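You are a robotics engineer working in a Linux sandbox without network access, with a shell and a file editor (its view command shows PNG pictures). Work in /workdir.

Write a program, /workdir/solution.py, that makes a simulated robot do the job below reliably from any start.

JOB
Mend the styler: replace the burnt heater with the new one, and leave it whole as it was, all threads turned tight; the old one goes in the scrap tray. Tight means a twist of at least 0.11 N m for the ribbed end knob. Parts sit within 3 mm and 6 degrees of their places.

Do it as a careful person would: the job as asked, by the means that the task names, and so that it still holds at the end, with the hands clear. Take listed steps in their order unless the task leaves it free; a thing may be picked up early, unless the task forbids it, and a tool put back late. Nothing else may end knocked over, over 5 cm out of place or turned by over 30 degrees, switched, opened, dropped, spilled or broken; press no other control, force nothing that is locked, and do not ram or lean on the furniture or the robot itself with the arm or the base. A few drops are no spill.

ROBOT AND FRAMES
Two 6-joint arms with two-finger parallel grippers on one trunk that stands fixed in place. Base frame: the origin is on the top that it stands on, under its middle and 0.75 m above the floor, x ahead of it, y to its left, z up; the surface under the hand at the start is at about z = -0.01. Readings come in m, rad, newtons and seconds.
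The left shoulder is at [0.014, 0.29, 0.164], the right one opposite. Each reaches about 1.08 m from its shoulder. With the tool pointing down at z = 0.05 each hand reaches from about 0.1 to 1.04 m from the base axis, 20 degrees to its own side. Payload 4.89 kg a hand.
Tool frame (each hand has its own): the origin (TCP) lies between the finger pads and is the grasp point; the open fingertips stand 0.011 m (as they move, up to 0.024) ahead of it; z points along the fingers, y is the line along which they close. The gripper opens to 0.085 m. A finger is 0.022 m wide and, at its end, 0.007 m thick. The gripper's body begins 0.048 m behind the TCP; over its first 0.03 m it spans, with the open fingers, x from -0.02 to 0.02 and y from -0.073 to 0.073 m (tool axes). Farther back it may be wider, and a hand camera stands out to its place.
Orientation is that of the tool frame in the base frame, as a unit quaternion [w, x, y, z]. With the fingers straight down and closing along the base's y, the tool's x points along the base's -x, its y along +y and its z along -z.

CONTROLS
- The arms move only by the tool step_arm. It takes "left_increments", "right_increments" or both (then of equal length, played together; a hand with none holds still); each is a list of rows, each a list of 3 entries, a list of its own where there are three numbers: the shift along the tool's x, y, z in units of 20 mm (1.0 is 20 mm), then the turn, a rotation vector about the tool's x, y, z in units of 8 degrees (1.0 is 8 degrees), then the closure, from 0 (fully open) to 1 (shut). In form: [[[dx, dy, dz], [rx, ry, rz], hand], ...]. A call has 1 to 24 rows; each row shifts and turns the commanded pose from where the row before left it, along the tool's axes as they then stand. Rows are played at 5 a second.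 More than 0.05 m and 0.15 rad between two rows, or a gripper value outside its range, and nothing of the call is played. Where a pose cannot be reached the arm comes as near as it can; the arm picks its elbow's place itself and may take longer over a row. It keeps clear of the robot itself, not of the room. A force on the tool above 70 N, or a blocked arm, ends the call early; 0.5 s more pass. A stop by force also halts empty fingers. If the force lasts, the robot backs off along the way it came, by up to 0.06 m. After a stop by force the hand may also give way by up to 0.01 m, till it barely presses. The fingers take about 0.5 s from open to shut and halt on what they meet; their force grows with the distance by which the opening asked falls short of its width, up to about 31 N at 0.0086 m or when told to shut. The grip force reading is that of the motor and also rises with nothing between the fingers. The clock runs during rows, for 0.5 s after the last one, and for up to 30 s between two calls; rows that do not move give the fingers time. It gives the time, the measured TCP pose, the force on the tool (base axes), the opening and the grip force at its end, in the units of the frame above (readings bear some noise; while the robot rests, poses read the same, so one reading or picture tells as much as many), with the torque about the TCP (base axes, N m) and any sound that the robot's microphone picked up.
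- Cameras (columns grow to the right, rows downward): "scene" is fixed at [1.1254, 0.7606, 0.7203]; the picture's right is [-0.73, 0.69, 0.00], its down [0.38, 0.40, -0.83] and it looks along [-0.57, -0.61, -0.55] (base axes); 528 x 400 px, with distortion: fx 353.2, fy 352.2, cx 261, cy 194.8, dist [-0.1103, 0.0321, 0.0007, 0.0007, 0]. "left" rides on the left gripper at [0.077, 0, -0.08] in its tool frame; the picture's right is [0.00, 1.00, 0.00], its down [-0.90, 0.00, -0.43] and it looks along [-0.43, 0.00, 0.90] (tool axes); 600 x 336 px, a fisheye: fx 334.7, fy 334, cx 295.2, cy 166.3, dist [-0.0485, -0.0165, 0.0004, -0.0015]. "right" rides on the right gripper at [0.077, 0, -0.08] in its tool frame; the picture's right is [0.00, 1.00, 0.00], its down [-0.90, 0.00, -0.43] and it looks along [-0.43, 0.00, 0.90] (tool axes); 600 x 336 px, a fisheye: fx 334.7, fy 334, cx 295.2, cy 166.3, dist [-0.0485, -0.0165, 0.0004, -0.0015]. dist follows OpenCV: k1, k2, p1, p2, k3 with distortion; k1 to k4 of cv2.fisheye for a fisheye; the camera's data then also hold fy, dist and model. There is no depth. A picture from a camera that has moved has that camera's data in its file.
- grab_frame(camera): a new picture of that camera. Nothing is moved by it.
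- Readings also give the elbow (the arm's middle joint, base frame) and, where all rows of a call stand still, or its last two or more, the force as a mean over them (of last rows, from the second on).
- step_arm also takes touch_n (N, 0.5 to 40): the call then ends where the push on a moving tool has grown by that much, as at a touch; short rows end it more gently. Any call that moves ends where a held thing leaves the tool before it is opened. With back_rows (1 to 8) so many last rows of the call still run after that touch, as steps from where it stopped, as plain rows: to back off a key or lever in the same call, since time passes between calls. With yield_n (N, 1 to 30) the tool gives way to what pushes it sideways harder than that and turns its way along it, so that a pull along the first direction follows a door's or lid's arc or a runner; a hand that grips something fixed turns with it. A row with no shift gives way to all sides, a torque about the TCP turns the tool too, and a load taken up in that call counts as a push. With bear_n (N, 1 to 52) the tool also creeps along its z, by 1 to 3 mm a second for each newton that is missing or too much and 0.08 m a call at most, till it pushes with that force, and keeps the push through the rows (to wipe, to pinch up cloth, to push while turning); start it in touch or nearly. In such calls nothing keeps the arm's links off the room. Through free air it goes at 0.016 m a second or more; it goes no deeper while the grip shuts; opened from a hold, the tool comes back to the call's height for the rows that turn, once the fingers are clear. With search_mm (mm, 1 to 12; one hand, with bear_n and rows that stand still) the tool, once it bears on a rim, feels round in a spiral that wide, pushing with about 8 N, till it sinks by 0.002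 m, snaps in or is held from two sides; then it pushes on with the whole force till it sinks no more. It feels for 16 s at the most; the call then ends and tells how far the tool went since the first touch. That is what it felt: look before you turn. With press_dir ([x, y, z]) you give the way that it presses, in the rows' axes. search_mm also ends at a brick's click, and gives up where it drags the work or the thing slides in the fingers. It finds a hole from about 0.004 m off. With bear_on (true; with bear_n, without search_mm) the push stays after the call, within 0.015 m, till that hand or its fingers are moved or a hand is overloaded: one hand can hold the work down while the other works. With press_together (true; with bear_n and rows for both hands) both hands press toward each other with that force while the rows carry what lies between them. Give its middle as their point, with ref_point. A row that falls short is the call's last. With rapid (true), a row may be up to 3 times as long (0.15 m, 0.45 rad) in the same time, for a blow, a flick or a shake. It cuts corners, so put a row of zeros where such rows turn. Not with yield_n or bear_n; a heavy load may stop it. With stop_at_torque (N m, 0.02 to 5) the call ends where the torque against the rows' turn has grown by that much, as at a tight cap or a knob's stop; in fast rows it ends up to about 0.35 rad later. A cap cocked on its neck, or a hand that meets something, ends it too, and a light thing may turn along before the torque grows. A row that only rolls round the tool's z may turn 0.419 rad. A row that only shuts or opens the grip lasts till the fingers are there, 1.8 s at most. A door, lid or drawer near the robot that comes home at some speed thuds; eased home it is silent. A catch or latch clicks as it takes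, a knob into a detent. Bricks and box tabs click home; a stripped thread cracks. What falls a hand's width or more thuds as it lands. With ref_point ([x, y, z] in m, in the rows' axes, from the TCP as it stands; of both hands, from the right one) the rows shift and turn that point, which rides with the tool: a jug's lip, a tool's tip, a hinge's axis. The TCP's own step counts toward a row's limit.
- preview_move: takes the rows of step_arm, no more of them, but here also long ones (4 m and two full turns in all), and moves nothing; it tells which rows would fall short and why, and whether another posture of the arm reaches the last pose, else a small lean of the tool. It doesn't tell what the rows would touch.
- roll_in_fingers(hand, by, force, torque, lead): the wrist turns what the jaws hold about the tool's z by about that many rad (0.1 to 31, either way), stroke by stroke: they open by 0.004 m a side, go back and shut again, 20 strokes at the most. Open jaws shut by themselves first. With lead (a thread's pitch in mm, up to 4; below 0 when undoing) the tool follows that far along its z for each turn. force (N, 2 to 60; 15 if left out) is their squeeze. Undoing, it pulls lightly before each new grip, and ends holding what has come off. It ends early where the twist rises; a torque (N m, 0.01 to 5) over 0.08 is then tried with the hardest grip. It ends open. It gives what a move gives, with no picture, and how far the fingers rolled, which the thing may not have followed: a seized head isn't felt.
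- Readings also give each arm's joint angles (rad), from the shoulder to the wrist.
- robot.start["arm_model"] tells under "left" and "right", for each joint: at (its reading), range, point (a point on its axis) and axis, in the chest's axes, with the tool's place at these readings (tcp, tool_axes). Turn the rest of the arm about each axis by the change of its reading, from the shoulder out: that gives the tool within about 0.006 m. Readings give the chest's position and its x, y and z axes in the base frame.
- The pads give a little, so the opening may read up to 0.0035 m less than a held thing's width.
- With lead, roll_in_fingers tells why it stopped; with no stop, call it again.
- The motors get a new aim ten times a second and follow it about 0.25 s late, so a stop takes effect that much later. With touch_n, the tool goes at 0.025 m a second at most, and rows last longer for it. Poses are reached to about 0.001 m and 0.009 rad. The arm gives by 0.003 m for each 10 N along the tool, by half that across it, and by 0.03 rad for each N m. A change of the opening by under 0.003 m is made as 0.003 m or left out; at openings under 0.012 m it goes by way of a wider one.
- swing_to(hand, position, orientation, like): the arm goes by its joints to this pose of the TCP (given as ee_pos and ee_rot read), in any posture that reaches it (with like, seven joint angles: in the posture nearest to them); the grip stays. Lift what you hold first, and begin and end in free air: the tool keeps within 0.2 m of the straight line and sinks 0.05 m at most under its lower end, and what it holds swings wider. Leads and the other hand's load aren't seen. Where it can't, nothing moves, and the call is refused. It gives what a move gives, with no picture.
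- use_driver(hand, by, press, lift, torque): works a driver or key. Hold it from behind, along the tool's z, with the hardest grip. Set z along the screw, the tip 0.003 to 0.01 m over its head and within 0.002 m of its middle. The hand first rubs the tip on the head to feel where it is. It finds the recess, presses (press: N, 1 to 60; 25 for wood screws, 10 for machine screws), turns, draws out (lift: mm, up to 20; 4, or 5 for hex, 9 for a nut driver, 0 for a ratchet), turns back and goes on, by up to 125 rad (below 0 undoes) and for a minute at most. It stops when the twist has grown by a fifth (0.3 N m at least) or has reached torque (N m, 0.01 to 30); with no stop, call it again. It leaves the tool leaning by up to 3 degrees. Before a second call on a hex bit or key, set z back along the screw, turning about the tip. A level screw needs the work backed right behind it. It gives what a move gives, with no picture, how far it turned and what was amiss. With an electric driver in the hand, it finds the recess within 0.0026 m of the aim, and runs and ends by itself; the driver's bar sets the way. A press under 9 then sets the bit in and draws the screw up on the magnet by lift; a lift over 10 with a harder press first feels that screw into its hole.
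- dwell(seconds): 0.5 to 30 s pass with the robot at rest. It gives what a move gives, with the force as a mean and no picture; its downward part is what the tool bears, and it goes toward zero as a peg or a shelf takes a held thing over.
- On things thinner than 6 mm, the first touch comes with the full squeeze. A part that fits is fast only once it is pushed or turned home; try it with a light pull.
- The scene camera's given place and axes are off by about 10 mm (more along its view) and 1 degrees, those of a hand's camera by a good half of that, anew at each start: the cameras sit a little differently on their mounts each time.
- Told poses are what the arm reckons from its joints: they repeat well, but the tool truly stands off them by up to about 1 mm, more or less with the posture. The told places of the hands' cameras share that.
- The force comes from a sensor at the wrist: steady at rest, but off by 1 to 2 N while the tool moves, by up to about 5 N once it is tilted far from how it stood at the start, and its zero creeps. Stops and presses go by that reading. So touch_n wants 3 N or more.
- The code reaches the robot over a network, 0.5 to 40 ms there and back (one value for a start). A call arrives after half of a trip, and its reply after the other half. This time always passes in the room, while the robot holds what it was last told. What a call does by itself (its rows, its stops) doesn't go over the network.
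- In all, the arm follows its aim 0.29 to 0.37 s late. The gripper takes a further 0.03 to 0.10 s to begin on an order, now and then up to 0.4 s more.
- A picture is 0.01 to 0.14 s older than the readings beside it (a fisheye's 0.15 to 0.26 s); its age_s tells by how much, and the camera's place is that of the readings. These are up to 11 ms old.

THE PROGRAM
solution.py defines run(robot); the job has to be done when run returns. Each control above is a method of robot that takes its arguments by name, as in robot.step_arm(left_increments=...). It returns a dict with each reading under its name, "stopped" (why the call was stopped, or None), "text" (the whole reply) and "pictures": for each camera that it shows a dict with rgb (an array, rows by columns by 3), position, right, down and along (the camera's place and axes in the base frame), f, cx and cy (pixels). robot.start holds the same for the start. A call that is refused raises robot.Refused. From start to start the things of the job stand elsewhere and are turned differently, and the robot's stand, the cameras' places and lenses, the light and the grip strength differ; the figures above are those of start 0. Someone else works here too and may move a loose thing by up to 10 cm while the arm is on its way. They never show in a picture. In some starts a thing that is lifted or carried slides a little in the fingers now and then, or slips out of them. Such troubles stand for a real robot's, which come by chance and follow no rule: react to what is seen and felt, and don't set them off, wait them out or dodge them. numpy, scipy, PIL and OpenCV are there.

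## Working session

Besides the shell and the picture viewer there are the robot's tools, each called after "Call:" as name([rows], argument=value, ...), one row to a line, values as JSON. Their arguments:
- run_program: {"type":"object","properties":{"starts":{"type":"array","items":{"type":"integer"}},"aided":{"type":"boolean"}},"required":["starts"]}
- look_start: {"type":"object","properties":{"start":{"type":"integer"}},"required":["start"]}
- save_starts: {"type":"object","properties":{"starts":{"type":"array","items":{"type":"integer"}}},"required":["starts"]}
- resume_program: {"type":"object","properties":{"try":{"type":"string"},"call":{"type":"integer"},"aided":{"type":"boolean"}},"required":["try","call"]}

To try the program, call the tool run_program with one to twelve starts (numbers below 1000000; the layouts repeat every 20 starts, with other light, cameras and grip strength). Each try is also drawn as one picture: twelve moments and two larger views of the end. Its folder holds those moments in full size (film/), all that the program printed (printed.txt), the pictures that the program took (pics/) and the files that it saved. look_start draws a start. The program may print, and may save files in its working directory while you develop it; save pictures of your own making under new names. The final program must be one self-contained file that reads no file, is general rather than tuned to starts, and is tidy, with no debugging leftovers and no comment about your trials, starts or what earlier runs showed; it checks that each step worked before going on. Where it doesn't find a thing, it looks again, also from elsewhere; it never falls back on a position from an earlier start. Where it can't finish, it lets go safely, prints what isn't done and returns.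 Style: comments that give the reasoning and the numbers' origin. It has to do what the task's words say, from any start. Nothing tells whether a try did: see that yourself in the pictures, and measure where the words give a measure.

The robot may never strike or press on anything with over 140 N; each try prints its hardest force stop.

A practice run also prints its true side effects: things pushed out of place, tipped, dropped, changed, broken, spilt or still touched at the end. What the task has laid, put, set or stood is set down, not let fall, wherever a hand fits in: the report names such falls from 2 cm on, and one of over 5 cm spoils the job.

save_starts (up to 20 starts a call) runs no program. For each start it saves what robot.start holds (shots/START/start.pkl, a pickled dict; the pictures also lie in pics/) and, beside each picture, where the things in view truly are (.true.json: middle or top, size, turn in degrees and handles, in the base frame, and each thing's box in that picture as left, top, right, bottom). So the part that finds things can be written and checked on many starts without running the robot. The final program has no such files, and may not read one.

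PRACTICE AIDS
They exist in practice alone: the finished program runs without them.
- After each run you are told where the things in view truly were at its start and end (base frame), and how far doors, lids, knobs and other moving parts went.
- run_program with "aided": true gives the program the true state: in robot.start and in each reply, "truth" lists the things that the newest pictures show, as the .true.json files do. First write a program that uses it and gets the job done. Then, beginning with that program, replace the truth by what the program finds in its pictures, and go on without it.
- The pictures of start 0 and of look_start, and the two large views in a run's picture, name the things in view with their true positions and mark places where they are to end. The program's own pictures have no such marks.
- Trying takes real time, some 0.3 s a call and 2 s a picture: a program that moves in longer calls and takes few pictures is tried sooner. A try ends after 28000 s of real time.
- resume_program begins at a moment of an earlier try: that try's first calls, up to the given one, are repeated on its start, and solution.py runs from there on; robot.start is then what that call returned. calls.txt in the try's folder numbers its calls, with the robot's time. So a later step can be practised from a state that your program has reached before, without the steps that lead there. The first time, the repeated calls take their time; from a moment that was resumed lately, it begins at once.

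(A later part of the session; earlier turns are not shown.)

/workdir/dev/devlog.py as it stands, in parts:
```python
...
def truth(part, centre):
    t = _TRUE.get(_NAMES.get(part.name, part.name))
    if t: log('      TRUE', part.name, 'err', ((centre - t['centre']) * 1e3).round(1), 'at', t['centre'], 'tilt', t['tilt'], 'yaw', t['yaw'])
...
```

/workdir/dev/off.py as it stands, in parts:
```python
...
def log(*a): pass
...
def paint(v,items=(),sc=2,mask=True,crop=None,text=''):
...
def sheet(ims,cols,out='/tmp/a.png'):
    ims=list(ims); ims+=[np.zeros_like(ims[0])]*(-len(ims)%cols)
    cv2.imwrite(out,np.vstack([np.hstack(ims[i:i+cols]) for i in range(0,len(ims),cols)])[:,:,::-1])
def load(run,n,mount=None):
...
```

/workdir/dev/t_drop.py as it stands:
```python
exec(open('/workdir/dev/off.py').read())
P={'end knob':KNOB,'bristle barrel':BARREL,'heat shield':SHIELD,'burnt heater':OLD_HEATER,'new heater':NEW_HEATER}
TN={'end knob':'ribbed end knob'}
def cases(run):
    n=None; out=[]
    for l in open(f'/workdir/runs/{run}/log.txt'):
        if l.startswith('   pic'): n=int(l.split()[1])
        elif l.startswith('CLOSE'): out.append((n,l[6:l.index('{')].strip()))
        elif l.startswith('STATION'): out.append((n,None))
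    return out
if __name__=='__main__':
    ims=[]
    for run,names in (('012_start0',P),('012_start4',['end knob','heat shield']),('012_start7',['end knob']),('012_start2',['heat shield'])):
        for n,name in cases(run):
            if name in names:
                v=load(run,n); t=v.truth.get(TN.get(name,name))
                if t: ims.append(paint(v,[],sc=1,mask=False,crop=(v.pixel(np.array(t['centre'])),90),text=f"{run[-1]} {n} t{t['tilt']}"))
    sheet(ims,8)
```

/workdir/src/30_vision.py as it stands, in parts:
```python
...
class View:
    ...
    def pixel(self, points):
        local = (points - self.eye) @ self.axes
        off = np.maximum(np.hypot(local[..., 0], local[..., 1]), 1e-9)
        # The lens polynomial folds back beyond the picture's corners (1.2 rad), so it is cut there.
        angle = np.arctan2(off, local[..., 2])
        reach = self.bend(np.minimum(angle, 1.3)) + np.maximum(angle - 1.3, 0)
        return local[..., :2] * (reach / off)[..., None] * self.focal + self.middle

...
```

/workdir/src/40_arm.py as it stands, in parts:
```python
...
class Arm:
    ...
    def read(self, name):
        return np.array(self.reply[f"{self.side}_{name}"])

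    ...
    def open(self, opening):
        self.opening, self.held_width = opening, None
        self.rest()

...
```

Call:
run_program(starts=[1,12,13,14,15,16,17,18,19,2,4,6], aided=true)

```text
start 1: the program ran to its end; ended at 462 s after 304 calls; force stops 0; side effects: none; picture: runs/013_start1/film.png
truly, at the start (base frame, m): new heater middle [0.604, 0.116, -0.001], turned 180.0 degrees; heat shield middle [0.747, -0.005, 0.133], turned 180.0 degrees; bristle barrel middle [0.747, -0.005, 0.138], turned 180.0 degrees; ribbed end knob middle [0.747, -0.005, 0.184], turned 180.0 degrees; scrap tray top [0.972, 0.0, 0.006], turned 180.0 degrees; styler leaflet middle [0.663, -0.355, 0.123], turned -176.0 degrees; styler handle middle [0.747, -0.005, 0.096], turned 180.0 degrees
truly, at the end (base frame, m): new heater middle [0.747, -0.005, 0.129], turned 30.0 degrees; bristle barrel middle [0.746, -0.005, 0.138], turned 178.0 degrees; ribbed end knob middle [0.747, -0.005, 0.184], turned 88.0 degrees; burnt heater middle [0.961, -0.01, 0.015], turned -68.0 degrees; scrap tray top [0.972, 0.0, 0.006], turned 180.0 degrees; styler handle middle [0.747, -0.005, 0.096], turned 179.0 degrees; green work board middle [0.747, -0.06, 0.019], turned 180.0 degrees; styler leaflet middle [0.663, -0.355, 0.123], turned -176.0 degrees
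The styler is mended.

start 12: the program ran to its end; ended at 479 s after 307 calls; force stops 0; side effects: none; picture: runs/013_start12/film.png
truly, at the start (base frame, m): new heater middle [0.535, 0.075, 0.028], turned 9.0 degrees; bristle barrel middle [0.747, -0.005, 0.138], turned 180.0 degrees; ribbed end knob middle [0.747, -0.005, 0.184], turned 180.0 degrees; scrap tray top [0.972, 0.0, 0.006], turned 180.0 degrees; styler handle middle [0.747, -0.005, 0.096], turned 180.0 degrees
truly, at the end (base frame, m): new heater middle [0.747, -0.005, 0.129], turned 4.0 degrees; bristle barrel middle [0.747, -0.006, 0.138], turned 180.0 degrees; ribbed end knob middle [0.747, -0.005, 0.184], turned 98.0 degrees; burnt heater middle [0.953, 0.0, 0.015], turned -63.0 degrees; scrap tray top [0.972, 0.0, 0.006], turned 180.0 degrees; styler handle middle [0.747, -0.005, 0.096], turned 179.0 degrees; green work board middle [0.747, -0.06, 0.019], turned 180.0 degrees
The styler is mended.

start 13: the program ran to its end; ended at 428 s after 288 calls; force stops 0; side effects: none; picture: runs/013_start13/film.png
truly, at the start (base frame, m): new heater middle [0.696, -0.092, 0.028], turned -81.0 degrees; bristle barrel middle [0.747, -0.005, 0.138], turned -180.0 degrees; ribbed end knob middle [0.747, -0.005, 0.184], turned -180.0 degrees; scrap tray top [0.972, 0.0, 0.006], turned -180.0 degrees
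truly, at the end (base frame, m): new heater middle [0.747, -0.005, 0.129], turned 172.0 degrees; bristle barrel middle [0.747, -0.005, 0.138], turned 179.0 degrees; ribbed end knob middle [0.747, -0.005, 0.184], turned 96.0 degrees; burnt heater middle [0.959, 0.001, 0.015], turned -68.0 degrees; scrap tray top [0.972, 0.0, 0.006], turned 180.0 degrees; styler handle middle [0.747, -0.005, 0.096], turned 179.0 degrees; green work board middle [0.747, -0.06, 0.019], turned 180.0 degrees
The styler is mended.

start 14: the program ran to its end; ended at 419 s after 280 calls; force stops 0; side effects: none; picture: runs/013_start14/film.png
truly, at the start (base frame, m): new heater middle [0.58, -0.054, 0.028], turned 117.0 degrees; bristle barrel middle [0.747, -0.005, 0.138], turned 180.0 degrees; ribbed end knob middle [0.747, -0.005, 0.184], turned 180.0 degrees; scrap tray top [0.972, 0.0, 0.006], turned 180.0 degrees; styler leaflet middle [0.72, -0.329, 0.123], turned -179.0 degrees; styler handle middle [0.747, -0.005, 0.096], turned 180.0 degrees
truly, at the end (base frame, m): new heater middle [0.746, -0.005, 0.129], turned 112.0 degrees; bristle barrel middle [0.746, -0.005, 0.138], turned 178.0 degrees; ribbed end knob middle [0.747, -0.005, 0.184], turned 98.0 degrees; burnt heater middle [0.955, -0.005, 0.015], turned -60.0 degrees; scrap tray top [0.972, 0.0, 0.006], turned 180.0 degrees; styler handle middle [0.747, -0.005, 0.096], turned 179.0 degrees; green work board middle [0.747, -0.06, 0.019], turned 180.0 degrees; styler leaflet middle [0.72, -0.329, 0.123], turned -179.0 degrees
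The styler is mended.

start 15: the program ran to its end; ended at 442 s after 279 calls; force stops 0; side effects: none; picture: runs/013_start15/film.png
truly, at the start (base frame, m): new heater middle [0.793, -0.078, 0.028], turned -17.0 degrees; bristle barrel middle [0.747, -0.005, 0.138], turned 180.0 degrees; ribbed end knob middle [0.747, -0.005, 0.184], turned 180.0 degrees; scrap tray top [0.972, 0.0, 0.006], turned 180.0 degrees
truly, at the end (base frame, m): new heater middle [0.747, -0.005, 0.129], turned -98.0 degrees; bristle barrel middle [0.747, -0.005, 0.138], turned -177.0 degrees; ribbed end knob middle [0.747, -0.005, 0.184], turned 96.0 degrees; burnt heater middle [0.954, -0.006, 0.015], turned -63.0 degrees; scrap tray top [0.972, 0.0, 0.006], turned 180.0 degrees; styler handle middle [0.747, -0.005, 0.096], turned 179.0 degrees; green work board middle [0.747, -0.06, 0.019], turned 180.0 degrees
The styler is mended.

start 16: the program ran to its end; ended at 442 s after 292 calls; force stops 0; side effects: none; picture: runs/013_start16/film.png
truly, at the start (base frame, m): new heater middle [0.6, -0.029, 0.028], turned 10.0 degrees; bristle barrel middle [0.747, -0.005, 0.138], turned 180.0 degrees; ribbed end knob middle [0.747, -0.005, 0.184], turned 180.0 degrees; scrap tray top [0.972, 0.0, 0.006], turned 180.0 degrees; styler handle middle [0.747, -0.005, 0.096], turned 180.0 degrees; styler leaflet middle [0.823, -0.37, 0.123], turned -170.0 degrees
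truly, at the end (base frame, m): new heater middle [0.747, -0.005, 0.129], turned -7.0 degrees; bristle barrel middle [0.747, -0.006, 0.138], turned -178.0 degrees; ribbed end knob middle [0.747, -0.005, 0.184], turned 90.0 degrees; burnt heater middle [0.956, -0.01, 0.015], turned -63.0 degrees; scrap tray top [0.972, 0.0, 0.006], turned 180.0 degrees; styler handle middle [0.747, -0.005, 0.096], turned 179.0 degrees; green work board middle [0.747, -0.06, 0.019], turned 180.0 degrees
Trying again: the end knob is no longer there.
The styler is mended.

start 17: the program ran to its end; ended at 469 s after 310 calls; force stops 0; side effects: none; picture: runs/013_start17/film.png
truly, at the start (base frame, m): new heater middle [0.631, -0.083, 0.028], turned 174.0 degrees; bristle barrel middle [0.747, -0.005, 0.138], turned 180.0 degrees; ribbed end knob middle [0.747, -0.005, 0.184], turned 180.0 degrees; scrap tray top [0.972, 0.0, 0.006], turned 180.0 degrees; styler handle middle [0.747, -0.005, 0.096], turned 180.0 degrees
truly, at the end (base frame, m): new heater middle [0.747, -0.005, 0.129], turned 170.0 degrees; bristle barrel middle [0.747, -0.006, 0.138], turned 179.0 degrees; ribbed end knob middle [0.747, -0.005, 0.184], turned 101.0 degrees; burnt heater middle [0.954, 0.0, 0.015], turned -62.0 degrees; scrap tray top [0.972, 0.0, 0.006], turned 180.0 degrees; styler handle middle [0.747, -0.005, 0.096], turned 179.0 degrees; green work board middle [0.747, -0.06, 0.019], turned 180.0 degrees
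Trying again: the part has left the fingers.
Trying again: the part has left the fingers.
The styler is mended.

start 18: the program ran to its end; ended at 450 s after 298 calls; force stops 0; side effects: none; picture: runs/013_start18/film.png
truly, at the start (base frame, m): new heater middle [0.538, -0.049, 0.028], turned 141.0 degrees; bristle barrel middle [0.747, -0.005, 0.138], turned 180.0 degrees; ribbed end knob middle [0.747, -0.005, 0.184], turned 180.0 degrees; scrap tray top [0.972, 0.0, 0.006], turned 180.0 degrees; styler handle middle [0.747, -0.005, 0.096], turned 180.0 degrees
truly, at the end (base frame, m): new heater middle [0.747, -0.005, 0.129], turned 142.0 degrees; heat shield middle [0.747, -0.005, 0.133], turned -176.0 degrees; bristle barrel middle [0.666, -0.075, 0.024], turned -147.0 degrees; ribbed end knob middle [0.619, 0.053, 0.013], turned 119.0 degrees; burnt heater middle [0.951, -0.011, 0.015], turned -61.0 degrees; scrap tray top [0.972, 0.0, 0.006], turned 180.0 degrees; styler handle middle [0.747, -0.005, 0.096], turned -176.0 degrees; green work board middle [0.747, -0.06, 0.019], turned 180.0 degrees
Trying again: the bristle barrel is no longer there.
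Trying again: the part has left the fingers.
Trying again: the bristle barrel is no longer there.
Trying again: the bristle barrel is no longer there.
Trying again: the bristle barrel is no longer there.
Trying again: the bristle barrel is no longer there.
Trying again: the bristle barrel is no longer there.
Giving up: 5 tries were not enough. Not done: put the bristle barrel on; screw the end knob tight.

start 19: the program ran to its end; ended at 276 s after 196 calls; force stops 0; side effects: none; picture: runs/013_start19/film.png
truly, at the start (base frame, m): new heater middle [0.632, 0.081, 0.028], turned 3.0 degrees; bristle barrel middle [0.747, -0.005, 0.138], turned 180.0 degrees; ribbed end knob middle [0.747, -0.005, 0.184], turned 180.0 degrees; scrap tray top [0.972, 0.0, 0.006], turned 180.0 degrees; styler leaflet middle [0.637, -0.325, 0.123], turned 179.0 degrees
truly, at the end (base frame, m): new heater middle [0.747, -0.005, 0.129], turned 3.0 degrees; heat shield middle [0.748, -0.005, 0.133], turned -176.0 degrees; bristle barrel middle [0.738, -0.149, 0.037], turned -176.0 degrees; ribbed end knob middle [0.618, -0.07, 0.013], turned 120.0 degrees; burnt heater middle [0.957, -0.005, 0.015], turned -69.0 degrees; scrap tray top [0.972, 0.0, 0.006], turned 180.0 degrees; styler handle middle [0.747, -0.005, 0.096], turned -176.0 degrees; styler leaflet middle [0.637, -0.325, 0.123], turned 179.0 degrees; green work board middle [0.747, -0.06, 0.019], turned 180.0 degrees
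Giving up: the hand cannot get at the bristle barrel. Not done: put the bristle barrel on; screw the end knob tight.

start 2: the program ran to its end; ended at 488 s after 312 calls; force stops 0; side effects: none; picture: runs/013_start2/film.png
truly, at the start (base frame, m): new heater middle [0.579, 0.031, 0.028], turned -146.0 degrees; bristle barrel middle [0.747, -0.005, 0.138], turned -180.0 degrees; ribbed end knob middle [0.747, -0.005, 0.184], turned -180.0 degrees; scrap tray top [0.972, 0.0, 0.006], turned -180.0 degrees; styler handle middle [0.747, -0.005, 0.096], turned -180.0 degrees; styler leaflet middle [0.808, -0.339, 0.123], turned -176.0 degrees
truly, at the end (base frame, m): new heater middle [0.747, -0.005, 0.129], turned -150.0 degrees; bristle barrel middle [0.747, -0.004, 0.138], turned -180.0 degrees; ribbed end knob middle [0.747, -0.005, 0.184], turned 97.0 degrees; burnt heater middle [0.962, -0.008, 0.015], turned -67.0 degrees; scrap tray top [0.972, 0.0, 0.006], turned 180.0 degrees; styler handle middle [0.747, -0.005, 0.096], turned 179.0 degrees; green work board middle [0.747, -0.06, 0.019], turned 180.0 degrees
The styler is mended.

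start 4: the program ran to its end; ended at 419 s after 280 calls; force stops 0; side effects: none; picture: runs/013_start4/film.png
truly, at the start (base frame, m): new heater middle [0.541, -0.153, 0.028], turned -32.0 degrees; heat shield middle [0.747, -0.105, 0.133], turned 180.0 degrees; bristle barrel middle [0.747, -0.105, 0.138], turned 180.0 degrees; ribbed end knob middle [0.747, -0.105, 0.184], turned 180.0 degrees; scrap tray top [0.972, -0.1, 0.006], turned 180.0 degrees; styler handle middle [0.747, -0.105, 0.096], turned 180.0 degrees; styler leaflet middle [0.728, -0.465, 0.123], turned -176.0 degrees; green work board middle [0.747, -0.16, 0.019], turned 180.0 degrees
truly, at the end (base frame, m): new heater middle [0.747, -0.105, 0.129], turned -37.0 degrees; heat shield middle [0.747, -0.104, 0.133], turned 177.0 degrees; bristle barrel middle [0.747, -0.105, 0.138], turned 177.0 degrees; ribbed end knob middle [0.747, -0.105, 0.184], turned 96.0 degrees; burnt heater middle [0.963, -0.114, 0.015], turned -49.0 degrees; scrap tray top [0.972, -0.1, 0.006], turned 180.0 degrees; styler handle middle [0.747, -0.105, 0.096], turned 179.0 degrees; green work board middle [0.747, -0.16, 0.019], turned 180.0 degrees; styler leaflet middle [0.728, -0.465, 0.123], turned -176.0 degrees
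The styler is mended.

start 6: the program ran to its end; ended at 438 s after 284 calls; force stops 0; side effects: none; picture: runs/013_start6/film.png
truly, at the start (base frame, m): new heater middle [0.771, -0.084, 0.028], turned -149.0 degrees; bristle barrel middle [0.747, -0.005, 0.138], turned 180.0 degrees; ribbed end knob middle [0.747, -0.005, 0.184], turned 180.0 degrees; scrap tray top [0.972, 0.0, 0.006], turned 180.0 degrees; styler leaflet middle [0.711, -0.335, 0.123], turned -177.0 degrees; styler handle middle [0.747, -0.005, 0.096], turned 180.0 degrees
truly, at the end (base frame, m): new heater middle [0.747, -0.006, 0.129], turned -37.0 degrees; heat shield middle [0.747, -0.005, 0.133], turned -180.0 degrees; bristle barrel middle [0.747, -0.006, 0.138], turned 179.0 degrees; ribbed end knob middle [0.747, -0.005, 0.184], turned 99.0 degrees; burnt heater middle [0.964, -0.006, 0.015], turned -68.0 degrees; scrap tray top [0.972, 0.0, 0.006], turned 180.0 degrees; styler handle middle [0.747, -0.005, 0.096], turned 179.0 degrees; green work board middle [0.747, -0.06, 0.019], turned 180.0 degrees; styler leaflet middle [0.711, -0.335, 0.123], turned -177.0 degrees
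The styler is mended.
```

```bash
cd /workdir; awk '/put the bristle barrel on/,0' runs/013_start19/log.txt | cut -c1-260 | head -40; echo; grep -n "set_down\|MISHAP\|=====" runs/013_start19/log.txt | cut -c1-200
```

```text
===== put the bristle barrel on real 508
   play r 7 {} at [ 0.7483 -0.1491  0.1374 -0.0198  0.2016  0.0965] miss [-0.51   -0.2328  0.0476 -0.92    2.4593  2.1662] F [-0.6  1.2 -0.6] T [-0.16 -0.07  0.05] w 0.048 t 260.6 
   pic 34
  inspect bristle barrel [ 0.7379 -0.1499  0.0371] [(0.69, [0.737, -0.04, 0.064], np.False_), (0.48, [0.738, -0.149, 0.037], np.True_)]
      TRUE bristle barrel err [ -0.7 108.7  27.3] at [0.738, -0.149, 0.037] tilt 0 yaw -176.0
   play r 9 {} at [ 0.722  -0.0646  0.1612  0.1692 -0.1063  1.0388] miss [-0.5996  0.6337  0.3099 -3.0156 -4.5916  1.3838] F [ 0.8  0.1 -0.6] T [ 0.02  0.1  -0.01] w 0.048 t 265.3 
   pic 35
  inspect bristle barrel [ 0.7373 -0.0403  0.0643] [(0.54, [0.736, -0.039, 0.064], np.False_), (0.27, [0.738, -0.149, 0.037], np.True_)]
      TRUE bristle barrel err [ -2.  109.7  27.3] at [0.738, -0.149, 0.037] tilt 0 yaw -176.0
   play r 7 {} at [ 0.731  -0.0499  0.1287  0.2746 -0.117   1.1676] miss [-0.5131 -0.1771  0.5772 -1.2565  0.9661  0.8451] F [ 0.4 -0.4 -0.6] T [0.09 0.06 0.01] w 0.048 t 270.2 
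   pic 36
   grain top 1.1537 foot 1.7085
  orient bristle barrel (array([ 0.7377, -0.0401,  0.0642]), array([-0.9999,  0.0071, -0.0127]))
      TRUE bristle barrel err [ -0.3 108.9  27.2] at [0.738, -0.149, 0.037] tilt 0 yaw -176.0
   play r 1 {} at [ 0.731  -0.0499  0.129   0.274  -0.1198  1.1676] miss [-0.5131 -0.1771  0.8772 -1.8329 -1.8122  0.8451] F [ 0.4  0.1 -0.7] T [0.04 0.05 0.  ] w 0.0728 t 272.3 
   play r 4 {} at [ 0.7311 -0.0499  0.1985  0.274  -0.1198  1.1676] miss [-0.4131 -0.1771  0.1    -1.8329 -1.8122  0.8451] F [ 1.   0.5 -1.3] T [-0.01  0.11 -0.01] w 0.0728 t 273.7 
   play r 10 {} at [ 0.547  -0.0544  0.3426 -0.002   0.004  -0.002 ] miss [-0.7155  0.5092  0.5376 -1.996   4.002  -2.    ] F [0.1 0.8 0.1] T [-0.1   0.01 -0.02] w 0.0728 t 276.4 
END real 537.5586

1:===== find the styler real 0
28:===== have the new heater standing ready real 59
42:===== take the end knob off real 80
93:  set_down end knob [ 0.618  -0.0698  0.0021] [ 0.     -0.2386  0.    ] green 1.0
98:===== take the bristle barrel off real 269
112:  set_down bristle barrel [ 0.7379 -0.1499  0.0021] [ 0.     -0.2292  0.    ] green 1.0
117:===== take the heat shield off real 307
131:  set_down heat shield [0.5381 0.0103 0.0021] [ 0.     -0.3438  0.    ] green 1.0
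136:===== take the burnt heater off real 347
154:===== lay the burnt heater in the scrap tray real 391
158:===== put the new heater on real 397
186:===== put the heat shield on real 456
214:===== put the bristle barrel on real 508
```

```bash
cd /workdir; awk '/put the bristle barrel on/,0' runs/013_start18/log.txt | grep -v "   play" | cut -c1-230 | head -120
```

```text
===== put the bristle barrel on real 525
   pic 34
  inspect bristle barrel [ 0.6787 -0.1271  0.037 ] [(0.58, [0.711, 0.042, 0.064], np.False_), (0.54, [0.678, -0.126, 0.037], np.True_)]
      TRUE bristle barrel err [ 33.3 168.5  27.2] at [0.678, -0.127, 0.037] tilt 0 yaw -176.0
   pic 35
  inspect bristle barrel [0.7113 0.0415 0.0642] [(0.55, [0.628, 0.055, 0.019], np.False_), (0.22, [0.719, 0.031, 0.082], np.True_)]
      TRUE bristle barrel err [-50.3 182.  -17.8] at [0.678, -0.127, 0.037] tilt 0 yaw -176.0
   pic 36
  inspect bristle barrel [0.6277 0.055  0.0192] [(0.65, [0.614, 0.053, 0.019], np.False_), (0.25, [0.611, 0.071, 0.037], np.True_)]
      TRUE bristle barrel err [-64.  180.4 -17.8] at [0.678, -0.127, 0.037] tilt 0 yaw -176.0
   pic 37
   grain top 1.0181 foot 1.0497
  orient bristle barrel (array([0.6142, 0.051 , 0.0192]), array([-0.008, -1.   ,  0.   ]))
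      TRUE bristle barrel err [-63.8 178.  -17.8] at [0.678, -0.127, 0.037] tilt 0 yaw -176.0
  turn_over bristle barrel [89.54 25.  ] 0.008 to 0.0 -64.9995
   pic 38
  pick bristle barrel 0.0523 [0.615  0.0506 0.0192] [-0.0337 -0.9994  0.0032]
      TRUE bristle barrel err [-63.  177.6 -17.8] at [0.678, -0.127, 0.037] tilt 0 yaw -176.0
MISHAP the bristle barrel is no longer there
   pic 39
  inspect bristle barrel [0.6142 0.051  0.0192] [(0.23, [0.62, 0.046, 0.037], np.True_), (0.2, [0.704, 0.003, 0.064], np.False_)]
   pic 40
  sighting bristle barrel 0.597 [ 0.6785 -0.1264  0.0369] [-0.  0.  1.]
   pic 41
  inspect bristle barrel [ 0.6785 -0.1264  0.0369] [(0.47, [0.678, -0.127, 0.037], np.True_), (0.42, [0.724, -0.049, 0.064], np.False_)]
      TRUE bristle barrel err [ 0.2  0.4 -0.1] at [0.678, -0.127, 0.037] tilt 0 yaw -176.0
   pic 42
   grain top 3.6869 foot 5.9562
  orient bristle barrel (array([ 0.6787, -0.1265,  0.0366]), array([-0.0001,  0.    ,  1.    ]))
      TRUE bristle barrel err [ 0.7  0.5 -0.4] at [0.678, -0.127, 0.037] tilt 0 yaw -176.0
   pic 43
  pick bristle barrel 0.6248 [ 0.6781 -0.1263  0.0364] [-0.0002 -0.      1.    ]
      TRUE bristle barrel err [ 0.1  0.7 -0.6] at [0.678, -0.127, 0.037] tilt 0 yaw -176.0
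MISHAP the part has left the fingers
   pic 44
  on rod bristle barrel 0.2741 [-0.2096  0.1654 -1.3233]
      TRUE bristle barrel err [ 81.1  70.8 112.6] at [0.666, -0.075, 0.024] tilt 90 yaw -147.0
   pic 45
  sighting bristle barrel 0.4801 [ 0.6707 -0.0747  0.0192] [ 0.5332 -0.846  -0.0021]
   pic 46
  inspect bristle barrel [ 0.6707 -0.0747  0.0192] [(0.62, [0.666, -0.075, 0.019], np.False_), (0.25, [0.883, 0.112, 0.025], np.True_)]
      TRUE bristle barrel err [-0.1  0.2 -4.9] at [0.666, -0.075, 0.024] tilt 90 yaw -147.0
   pic 47
   grain top 13.683 foot 3.888
  orient bristle barrel (array([ 0.6659, -0.0753,  0.0192]), array([-0.5425,  0.8399, -0.0141]))
      TRUE bristle barrel err [-0.1 -0.3 -4.8] at [0.666, -0.075, 0.024] tilt 90 yaw -147.0
  turn_over bristle barrel [122.8596 -35.    ] 0.008 to 0.0 55.8081
   pic 48
  pick bristle barrel 0.2481 [ 0.6673 -0.0749  0.0192] [-0.5406  0.8412 -0.0114]
      TRUE bristle barrel err [ 1.3  0.1 -4.8] at [0.666, -0.075, 0.024] tilt 90 yaw -147.0
MISHAP the bristle barrel is no longer there
   pic 49
  inspect bristle barrel [ 0.6659 -0.0753  0.0192] [(0.55, [0.666, -0.074, 0.019], np.False_), (0.24, [0.664, -0.086, 0.037], np.True_)]
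      TRUE bristle barrel err [ 0.1  0.5 -4.8] at [0.666, -0.075, 0.024] tilt 90 yaw -147.0
   pic 50
   grain top 6.4036 foot 14.4957
  orient bristle barrel (array([ 0.6658, -0.0745,  0.0192]), array([-0.5376,  0.8432,  0.006 ]))
      TRUE bristle barrel err [-0.2  0.5 -4.8] at [0.666, -0.075, 0.024] tilt 90 yaw -147.0
  turn_over bristle barrel [122.5229 -35.    ] 0.008 to 0.0 54.6551
   pic 51
  pick bristle barrel 0.2561 [ 0.667  -0.0751  0.0193] [-0.5406  0.8412  0.0069]
      TRUE bristle barrel err [ 1.  -0.1 -4.7] at [0.666, -0.075, 0.024] tilt 90 yaw -147.0
MISHAP the bristle barrel is no longer there
   pic 52
  inspect bristle barrel [ 0.6658 -0.0745  0.0192] [(0.52, [0.666, -0.074, 0.019], np.False_), (0.22, [0.664, -0.086, 0.037], np.True_)]
      TRUE bristle barrel err [-0.3  0.5 -4.8] at [0.666, -0.075, 0.024] tilt 90 yaw -147.0
   pic 53
   grain top 13.5299 foot 6.4612
  orient bristle barrel (array([ 0.6654, -0.0754,  0.0193]), array([-0.5392,  0.8422,  0.0026]))
      TRUE bristle barrel err [-0.6 -0.4 -4.7] at [0.666, -0.075, 0.024] tilt 90 yaw -147.0
  turn_over bristle barrel [122.6285 -35.    ] 0.008 to 0.0 54.8503
   pic 54
  pick bristle barrel 0.2471 [ 0.6673 -0.0751  0.0192] [-0.5387  0.8425  0.0029]
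      TRUE bristle barrel err [ 1.3 -0.1 -4.8] at [0.666, -0.075, 0.024] tilt 90 yaw -147.0
MISHAP the bristle barrel is no longer there
   pic 55
  inspect bristle barrel [ 0.6654 -0.0754  0.0193] [(0.5, [0.666, -0.075, 0.019], np.False_), (0.25, [0.664, -0.087, 0.037], np.True_)]
      TRUE bristle barrel err [-0.3  0.5 -4.7] at [0.666, -0.075, 0.024] tilt 90 yaw -147.0
   pic 56
   grain top 13.5464 foot 6.58
  orient bristle barrel (array([ 0.6649, -0.0755,  0.0192]), array([-0.5324,  0.8465,  0.0041]))
      TRUE bristle barrel err [-1.1 -0.5 -4.8] at [0.666, -0.075, 0.024] tilt 90 yaw -147.0
  turn_over bristle barrel [122.1684 -35.    ] 0.008 to 0.0 54.763
   pic 57
  pick bristle barrel 0.0806 [ 0.6655 -0.0759  0.0193] [-0.4825  0.8759  0.005 ]
      TRUE bristle barrel err [-0.5 -0.9 -4.7] at [0.666, -0.075, 0.024] tilt 90 yaw -147.0
MISHAP the bristle barrel is no longer there
   pic 58
  inspect bristle barrel [ 0.6649 -0.0755  0.0192] [(0.36, [0.739, -0.035, 0.064], np.False_), (0.25, [0.664, -0.086, 0.037], np.True_)]
   pic 59
  sighting bristle barrel 0.4664 [ 0.671  -0.0746  0.0192] [ 0.5405 -0.8413 -0.0014]
   pic 60
  inspect bristle barrel [ 0.671  -0.0746  0.0192] [(0.63, [0.666, -0.075, 0.019], np.False_), (0.22, [0.661, -0.054, 0.037], np.True_)]
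      TRUE bristle barrel err [-0.3 -0.  -4.9] at [0.666, -0.075, 0.024] tilt 90 yaw -147.0
   pic 61
   grain top 13.6734 foot 3.4466
  orient bristle barrel (array([ 0.6669, -0.0744,  0.0192]), array([-0.5417,  0.8404, -0.0131]))
      TRUE bristle barrel err [ 0.9  0.6 -4.8] at [0.666, -0.075, 0.024] tilt 90 yaw -147.0
  turn_over bristle barrel [122.8058 -35.    ] 0.008 to 0.0 55.7529
   pic 62
  pick bristle barrel 0.226 [ 0.6671 -0.0752  0.0192] [-0.5357  0.8443 -0.0112]
      TRUE bristle barrel err [ 1.1 -0.2 -4.8] at [0.666, -0.075, 0.024] tilt 90 yaw -147.0
MISHAP the bristle barrel is no longer there
END real 807.0187
```

```bash
cd /workdir; cat > /tmp/v1.py <<'E'
exec(open('/workdir/dev/off.py').read())
ims=[]
for run,n in (('013_start19',34),('013_start18',34),('013_start18',36),('013_start18',46),('013_start18',47),('013_start18',48)):
    v=load(run,n); im=v.raw.copy(); cv2.putText(im,f'{run} {n}',(3,12),0,0.42,(255,255,0),1); ims.append(im)
sheet(ims,2)
E
python3 /tmp/v1.py
```

```text
(no output)
```

View /tmp/a.png

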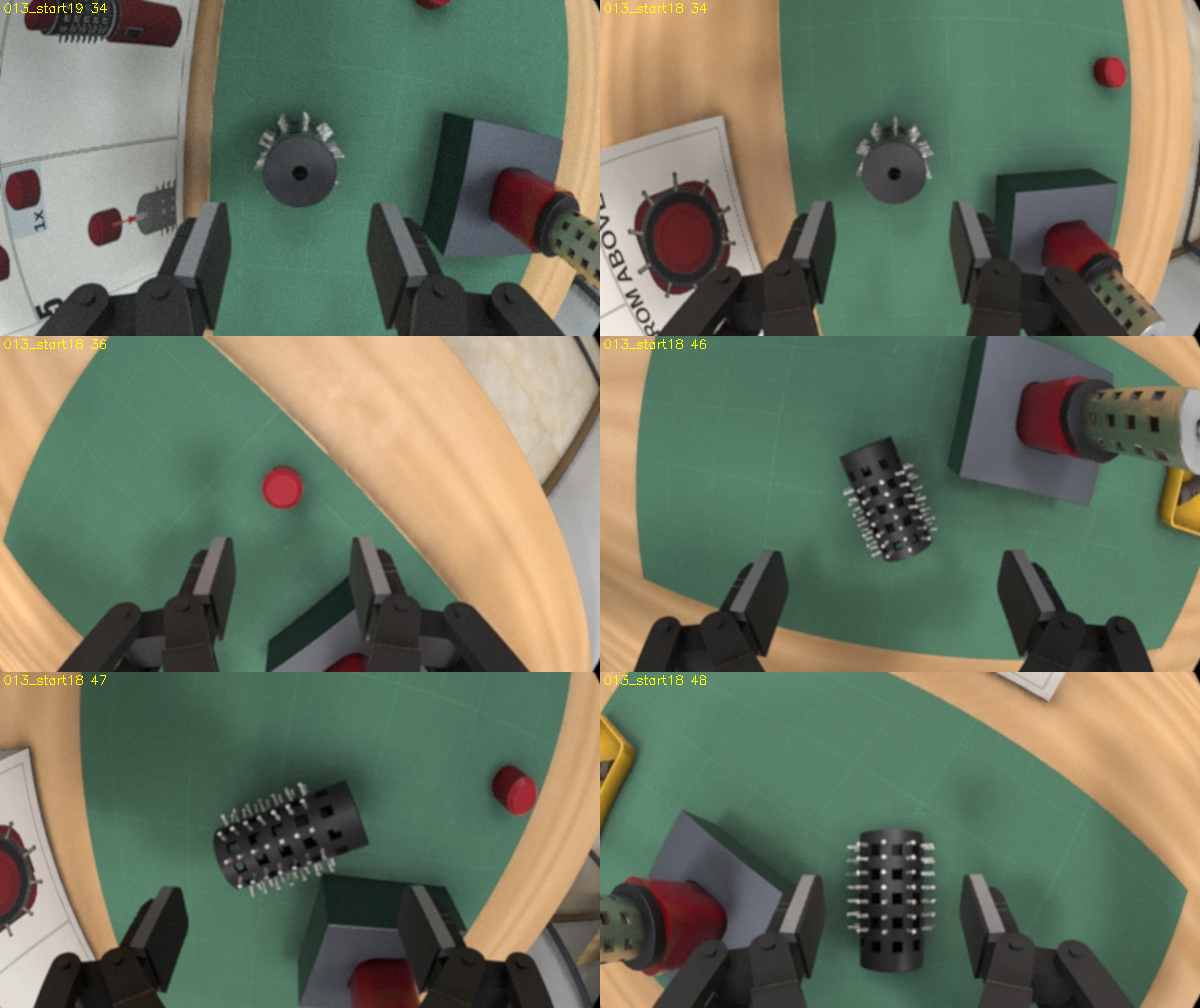

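```bash
cd /workdir; for s in 17 18 16; do echo "--- $s"; grep -B5 -A6 "MISHAP the part has left\|MISHAP the end knob" runs/013_start$s/log.txt | cut -c1-280; done; grep -h "in hand" runs/013_start*/log.txt | awk '{print}' | cut -c1-120 | awk -F'moved' '{split($2,a,"]"); gsub(/\[/,"",a[1]); split(a[1],b," "); if (b[3]<-1.5||b[3]>1.5) print}' | head -40
```

```text
--- 17
   in hand end knob 0.6784 moved [0.7184 0.4189 0.7479] axis [0.0062 0.0028 1.    ]
      TRUE end knob err [ 0.4 -0.   0.1] at [0.618, 0.052, 0.104] tilt 0 yaw 115.0
  set_down end knob [0.6176 0.0516 0.0019] [ 0.     -0.1191  0.    ] green 1.0
   play r 2 {} at [ 0.6178  0.0519  0.0492 -0.002  -0.002   0.006 ] miss [-0.1822  0.2874  0.5006 -1.994   0.0729  6.    ] F [-0.3  0.3 -0.5] T [-0.06 -0.02  0.02] w 0.0236 t 141.7 
   play r 6 {'touch_n': 3.5} at [ 0.6176  0.0519  0.0488 -0.002  -0.002   0.006 ] miss [-0.3822  0.2874 28.1006 -1.994   0.0729  6.    ] F [-0.4  0.9  0.1] T [-0.14 -0.04  0.02] w 0.0136 t 142.0 stopped in row 1 (right hand): the held thing left the tool; the commanded pose is no
MISHAP the part has left the fingers
   play r 1 {} at [ 0.6176  0.0519  0.0486 -0.002  -0.      0.006 ] miss [ 0.     0.    -0.2   -0.006  2.     0.   ] F [-0.7  0.4 -0.5] T [-0.06 -0.08  0.  ] w 0.0388 t 143.1 
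   play r 4 {} at [ 0.6175  0.0519  0.1185 -0.002  -0.      0.006 ] miss [-0.1    0.    -0.3   -0.006  2.     0.   ] F [ 0.   0.6 -1.1] T [-0.08  0.02  0.  ] w 0.0388 t 144.7 
   play r 9 {} at [ 0.7474 -0.0052  0.2451 -0.002   0.004  -0.002 ] miss [ 0.1995 -0.1465 -0.8073 -1.996   4.002  -2.    ] F [-0.4  0.5 -0.6] T [-0.08 -0.04  0.  ] w 0.0476 t 147.2 
   pic 17
  on rod end knob 0.128 [-0.0406  0.1792 22.9382]
      TRUE end knob err [129.2 -55.9 193.8] at [0.618, 0.051, 0.013] tilt 0 yaw 119.0
--
   pic 23
   in hand heat shield 0.799 moved [-0.0084  0.3825 -0.604 ] axis [-0.0059 -0.0027  1.    ]
      TRUE heat shield err [ 0.6  0.4 -1.3] at [0.517, -0.008, 0.123] tilt 0 yaw -172.0
  set_down heat shield [ 0.5176 -0.0085  0.0019] [ 0.     -0.1146  0.    ] green 1.0
   play r 2 {} at [ 0.5176 -0.0079  0.086   0.     -0.002   0.002 ] miss [0.3837 0.588  5.9    0.002  0.     2.    ] F [-0.7  0.5  0.9] T [-0.1  -0.04  0.  ] w 0.0144 t 197.6 stopped in row 2 (right hand): the held thing left the tool; the commanded pose is now the measured one
MISHAP the part has left the fingers
   play r 1 {} at [ 0.5176 -0.0079  0.0859  0.     -0.002   0.002 ] miss [ 0.   0.  -0.1  0.   0.   0. ] F [ 0.2  0.4 -1. ] T [-0.08  0.06 -0.01] w 0.0392 t 198.7 
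   play r 4 {} at [ 0.5171 -0.008   0.1556  0.     -0.002   0.002 ] miss [-0.5 -0.1 -0.4  0.   0.   0. ] F [ 0.4  0.5 -1.2] T [-0.09  0.07 -0.02] w 0.0392 t 200.2 
   play r 9 {} at [ 0.7473 -0.0056  0.2447  0.     -0.      0.002 ] miss [ 0.0995 -0.5465 -1.2073  0.      0.      2.    ] F [-0.9  0.2 -1. ] T [-0.07 -0.13 -0.01] w 0.0484 t 202.8 
   pic 24
  on rod heat shield 0.1386 [ 0.1093  0.243  14.3867]
      TRUE heat shield err [230.3   3.2 115.3] at [0.517, -0.008, 0.032] tilt 0 yaw -173.0
--- 18
   play r 1 {} at [ 0.6788 -0.1263  0.1358  0.006   0.002   0.006 ] miss [0.6847 0.0349 0.4238 5.9939 2.018  6.    ] F [-0.1  0.6 -0.2] T [-0.1   0.01  0.01] w 0.0564 t 318.7 
   play r 12 {'touch_n': 3.5} at [ 0.6785 -0.1262  0.0801  0.006   0.002   0.006 ] miss [ 0.3847  0.1349 -0.1244  5.9939  2.018   6.    ] F [ 0.4 -0.2  0.2] T [0.01 0.08 0.  ] w 0.0564 t 321.8 
   play r 1 {} at [ 0.6785 -0.1262  0.0803  0.006   0.002   0.006 ] miss [0.3847 0.1349 0.0756 5.9939 2.018  6.    ] F [0.3 0.1 1.3] T [-0.05  0.07  0.01] w 0.0343 t 322.8 
   play r 3 {} at [ 0.6784 -0.1262  0.1197  0.006   0.002   0.006 ] miss [ 0.2847  0.1349 -0.5244  5.9939  2.018   6.    ] F [ 0.3 -0.3 -1. ] T [0.04 0.06 0.  ] w 0.0343 t 324.1 
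   play r 10 {} at [ 0.6989 -0.0903  0.3021 -0.004   0.004   0.004 ] miss [-48.7935 -85.9455  -2.7521  -4.008    1.8205   4.    ] F [ 0.5  0.  -0.6] T [-0.01  0.09  0.  ] w 0.0224 t 326.0 stopped in row 7 (right hand): the held thing left the tool; the commanded pose is now the m
MISHAP the part has left the fingers
   play r 1 {} at [ 0.6989 -0.0899  0.3017 -0.002   0.004   0.006 ] miss [ 0.     0.4   -0.4    1.996  0.002  2.   ] F [ 0.1 -0.3 -0.4] T [ 0.02  0.02 -0.01] w 0.0473 t 327.1 
   play r 1 {} at [ 0.6989 -0.0899  0.3017 -0.002   0.004   0.006 ] miss [ 0.     0.4   -0.4    1.996  0.002  2.   ] F [-0.1 -0.4  0. ] T [0.03 0.   0.  ] w 0.0473 t 327.9 
   play r 4 {} at [ 0.7472 -0.0039  0.2466  0.002   0.002   0.004 ] miss [-0.0997  0.4545  0.6301  1.996   2.004   4.    ] F [ 0.2 -0.3 -0.2] T [0.03 0.01 0.  ] w 0.0564 t 329.4 
   pic 44
  on rod bristle barrel 0.2741 [-0.2096  0.1654 -1.3233]
      TRUE bristle barrel err [ 81.1  70.8 112.6] at [0.666, -0.075, 0.024] tilt 90 yaw -147.0
--- 16
      TRUE end knob err [0.2 0.6 0.4] at [0.518, 0.05, 0.013] tilt 0 yaw 115.0
   play r 3 {} at [ 0.5181  0.0513  0.0831  0.002  -0.     -0.002 ] miss [-0.115   0.6623  0.1615  2.     -0.002  -2.    ] F [ 0.7 -0.5  0.8] T [0.08 0.11 0.02] w 0.048 t 301.1 
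   pic 40
  pick end knob 0.0234 [0.5172 0.0515 0.0134] [-0. -0.  1.]
      TRUE end knob err [43.2 58.5  0.4] at [0.474, -0.007, 0.013] tilt 0 yaw 115.0
MISHAP the end knob is no longer there
   play r 1 {} at [ 0.5181  0.0513  0.0829  0.002  -0.     -0.002 ] miss [-0.115   0.6    -0.0385  2.     -0.002  -2.    ] F [ 0.6 -0.7  0.9] T [0.1  0.09 0.02] w 0.0733 t 303.3 
   play r 4 {} at [ 0.5175  0.051   0.1527  0.002  -0.     -0.002 ] miss [-0.715   0.3    -0.2385  2.     -0.002  -2.    ] F [ 0.8 -0.3  0.3] T [0.03 0.14 0.01] w 0.0733 t 304.8 
   play r 3 {} at [ 0.5291  0.0522  0.1139 -0.0171  0.1998  0.0905] miss [ 0.0105  0.544   0.2193  1.582   0.6314 -2.8881] F [ 0.8 -0.5 -0.6] T [0.04 0.12 0.02] w 0.0733 t 306.0 
   pic 41
  inspect end knob [0.5182 0.0506 0.0134] [(0.84, [0.473, -0.007, 0.013], np.True_), (0.48, [0.474, -0.007, 0.015], np.False_)]
      TRUE end knob err [-0.7  0.2  0.4] at [0.474, -0.007, 0.013] tilt 0 yaw 115.0
   in hand end knob 0.6629 moved [ 0.1818 -0.3427  1.7923] axis [0.0033 0.0009 1.    ]
   in hand bristle barrel 0.4815 moved [ 0.2986  0.3831 -1.8571] axis [0.0143 0.0057 0.9999]
   in hand bristle barrel 0.1809 moved [  0.2424  -0.0379 -16.4238] axis [0.001  0.0062 1.    ]
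   in hand bristle barrel 0.57 moved [ 0.4061 -0.0164  1.6543] axis [-0.0025 -0.0023  1.    ]
   in hand burnt heater 0.7169 moved [-0.1977  0.6545 -6.5234] axis [0.0024 0.0049 1.    ]
   in hand new heater 0.3839 moved [-0.1374  0.1476  1.6139] axis [ 0.005  -0.0067  1.    ]
   in hand new heater 0.6969 moved [-0.3721 -0.4365 -1.7928] axis [0.0066 0.0012 1.    ]
```

```bash
cd /workdir; cat > /tmp/v2.py <<'E'
exec(open('/workdir/dev/t_drop.py').read().split("if __name__")[0])
COL={'green':(0,120,0),'wood':(200,150,80),'yellow':(255,255,0),'red':(255,0,0),'pale':(255,255,255),'dark':(0,0,160)}
def classes(v):
    im=np.full(v.raw.shape,(255,0,255),np.uint8)
    for k in ('green','wood','yellow','dark','pale','red'): im[v.colours[k]]=COL[k]
    return im
ims=[]
def add(run,n,name):
    v=load(run,n); t=v.truth.get(TN.get(name,name))
    if not t: return
    c=(v.pixel(np.array(t['centre'])),75)
    ims.append(paint(v,[],sc=1,mask=False,crop=c,text=f"{run[9:]} {n} t{t['tilt']}"))
    v.raw=classes(v); ims.append(paint(v,[],sc=1,mask=False,crop=c))
for run in ('012_start0','012_start1','012_start2','012_start4','012_start7','012_start8'):
    seen={}
    for n,name in cases(run):
        if name and name!='end knob':
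            seen[name]=seen.get(name,0)+1
            if seen[name] in (1,): add(run,n,name)
for s in (1,2,4,6,12,13):
    run=f'013_start{s}'; n=None
    for l in open(f'/workdir/runs/{run}/log.txt'):
        if l.startswith('   pic'): n=int(l.split()[1])
        elif l.startswith('  inspect') and ('shield' in l or ('new heater' in l and n<15)): add(run,n,'heat shield' if 'shield' in l else 'new heater')
print(len(ims)); sheet(ims[:64],8)
E
python3 /tmp/v2.py
```

```text
58
```

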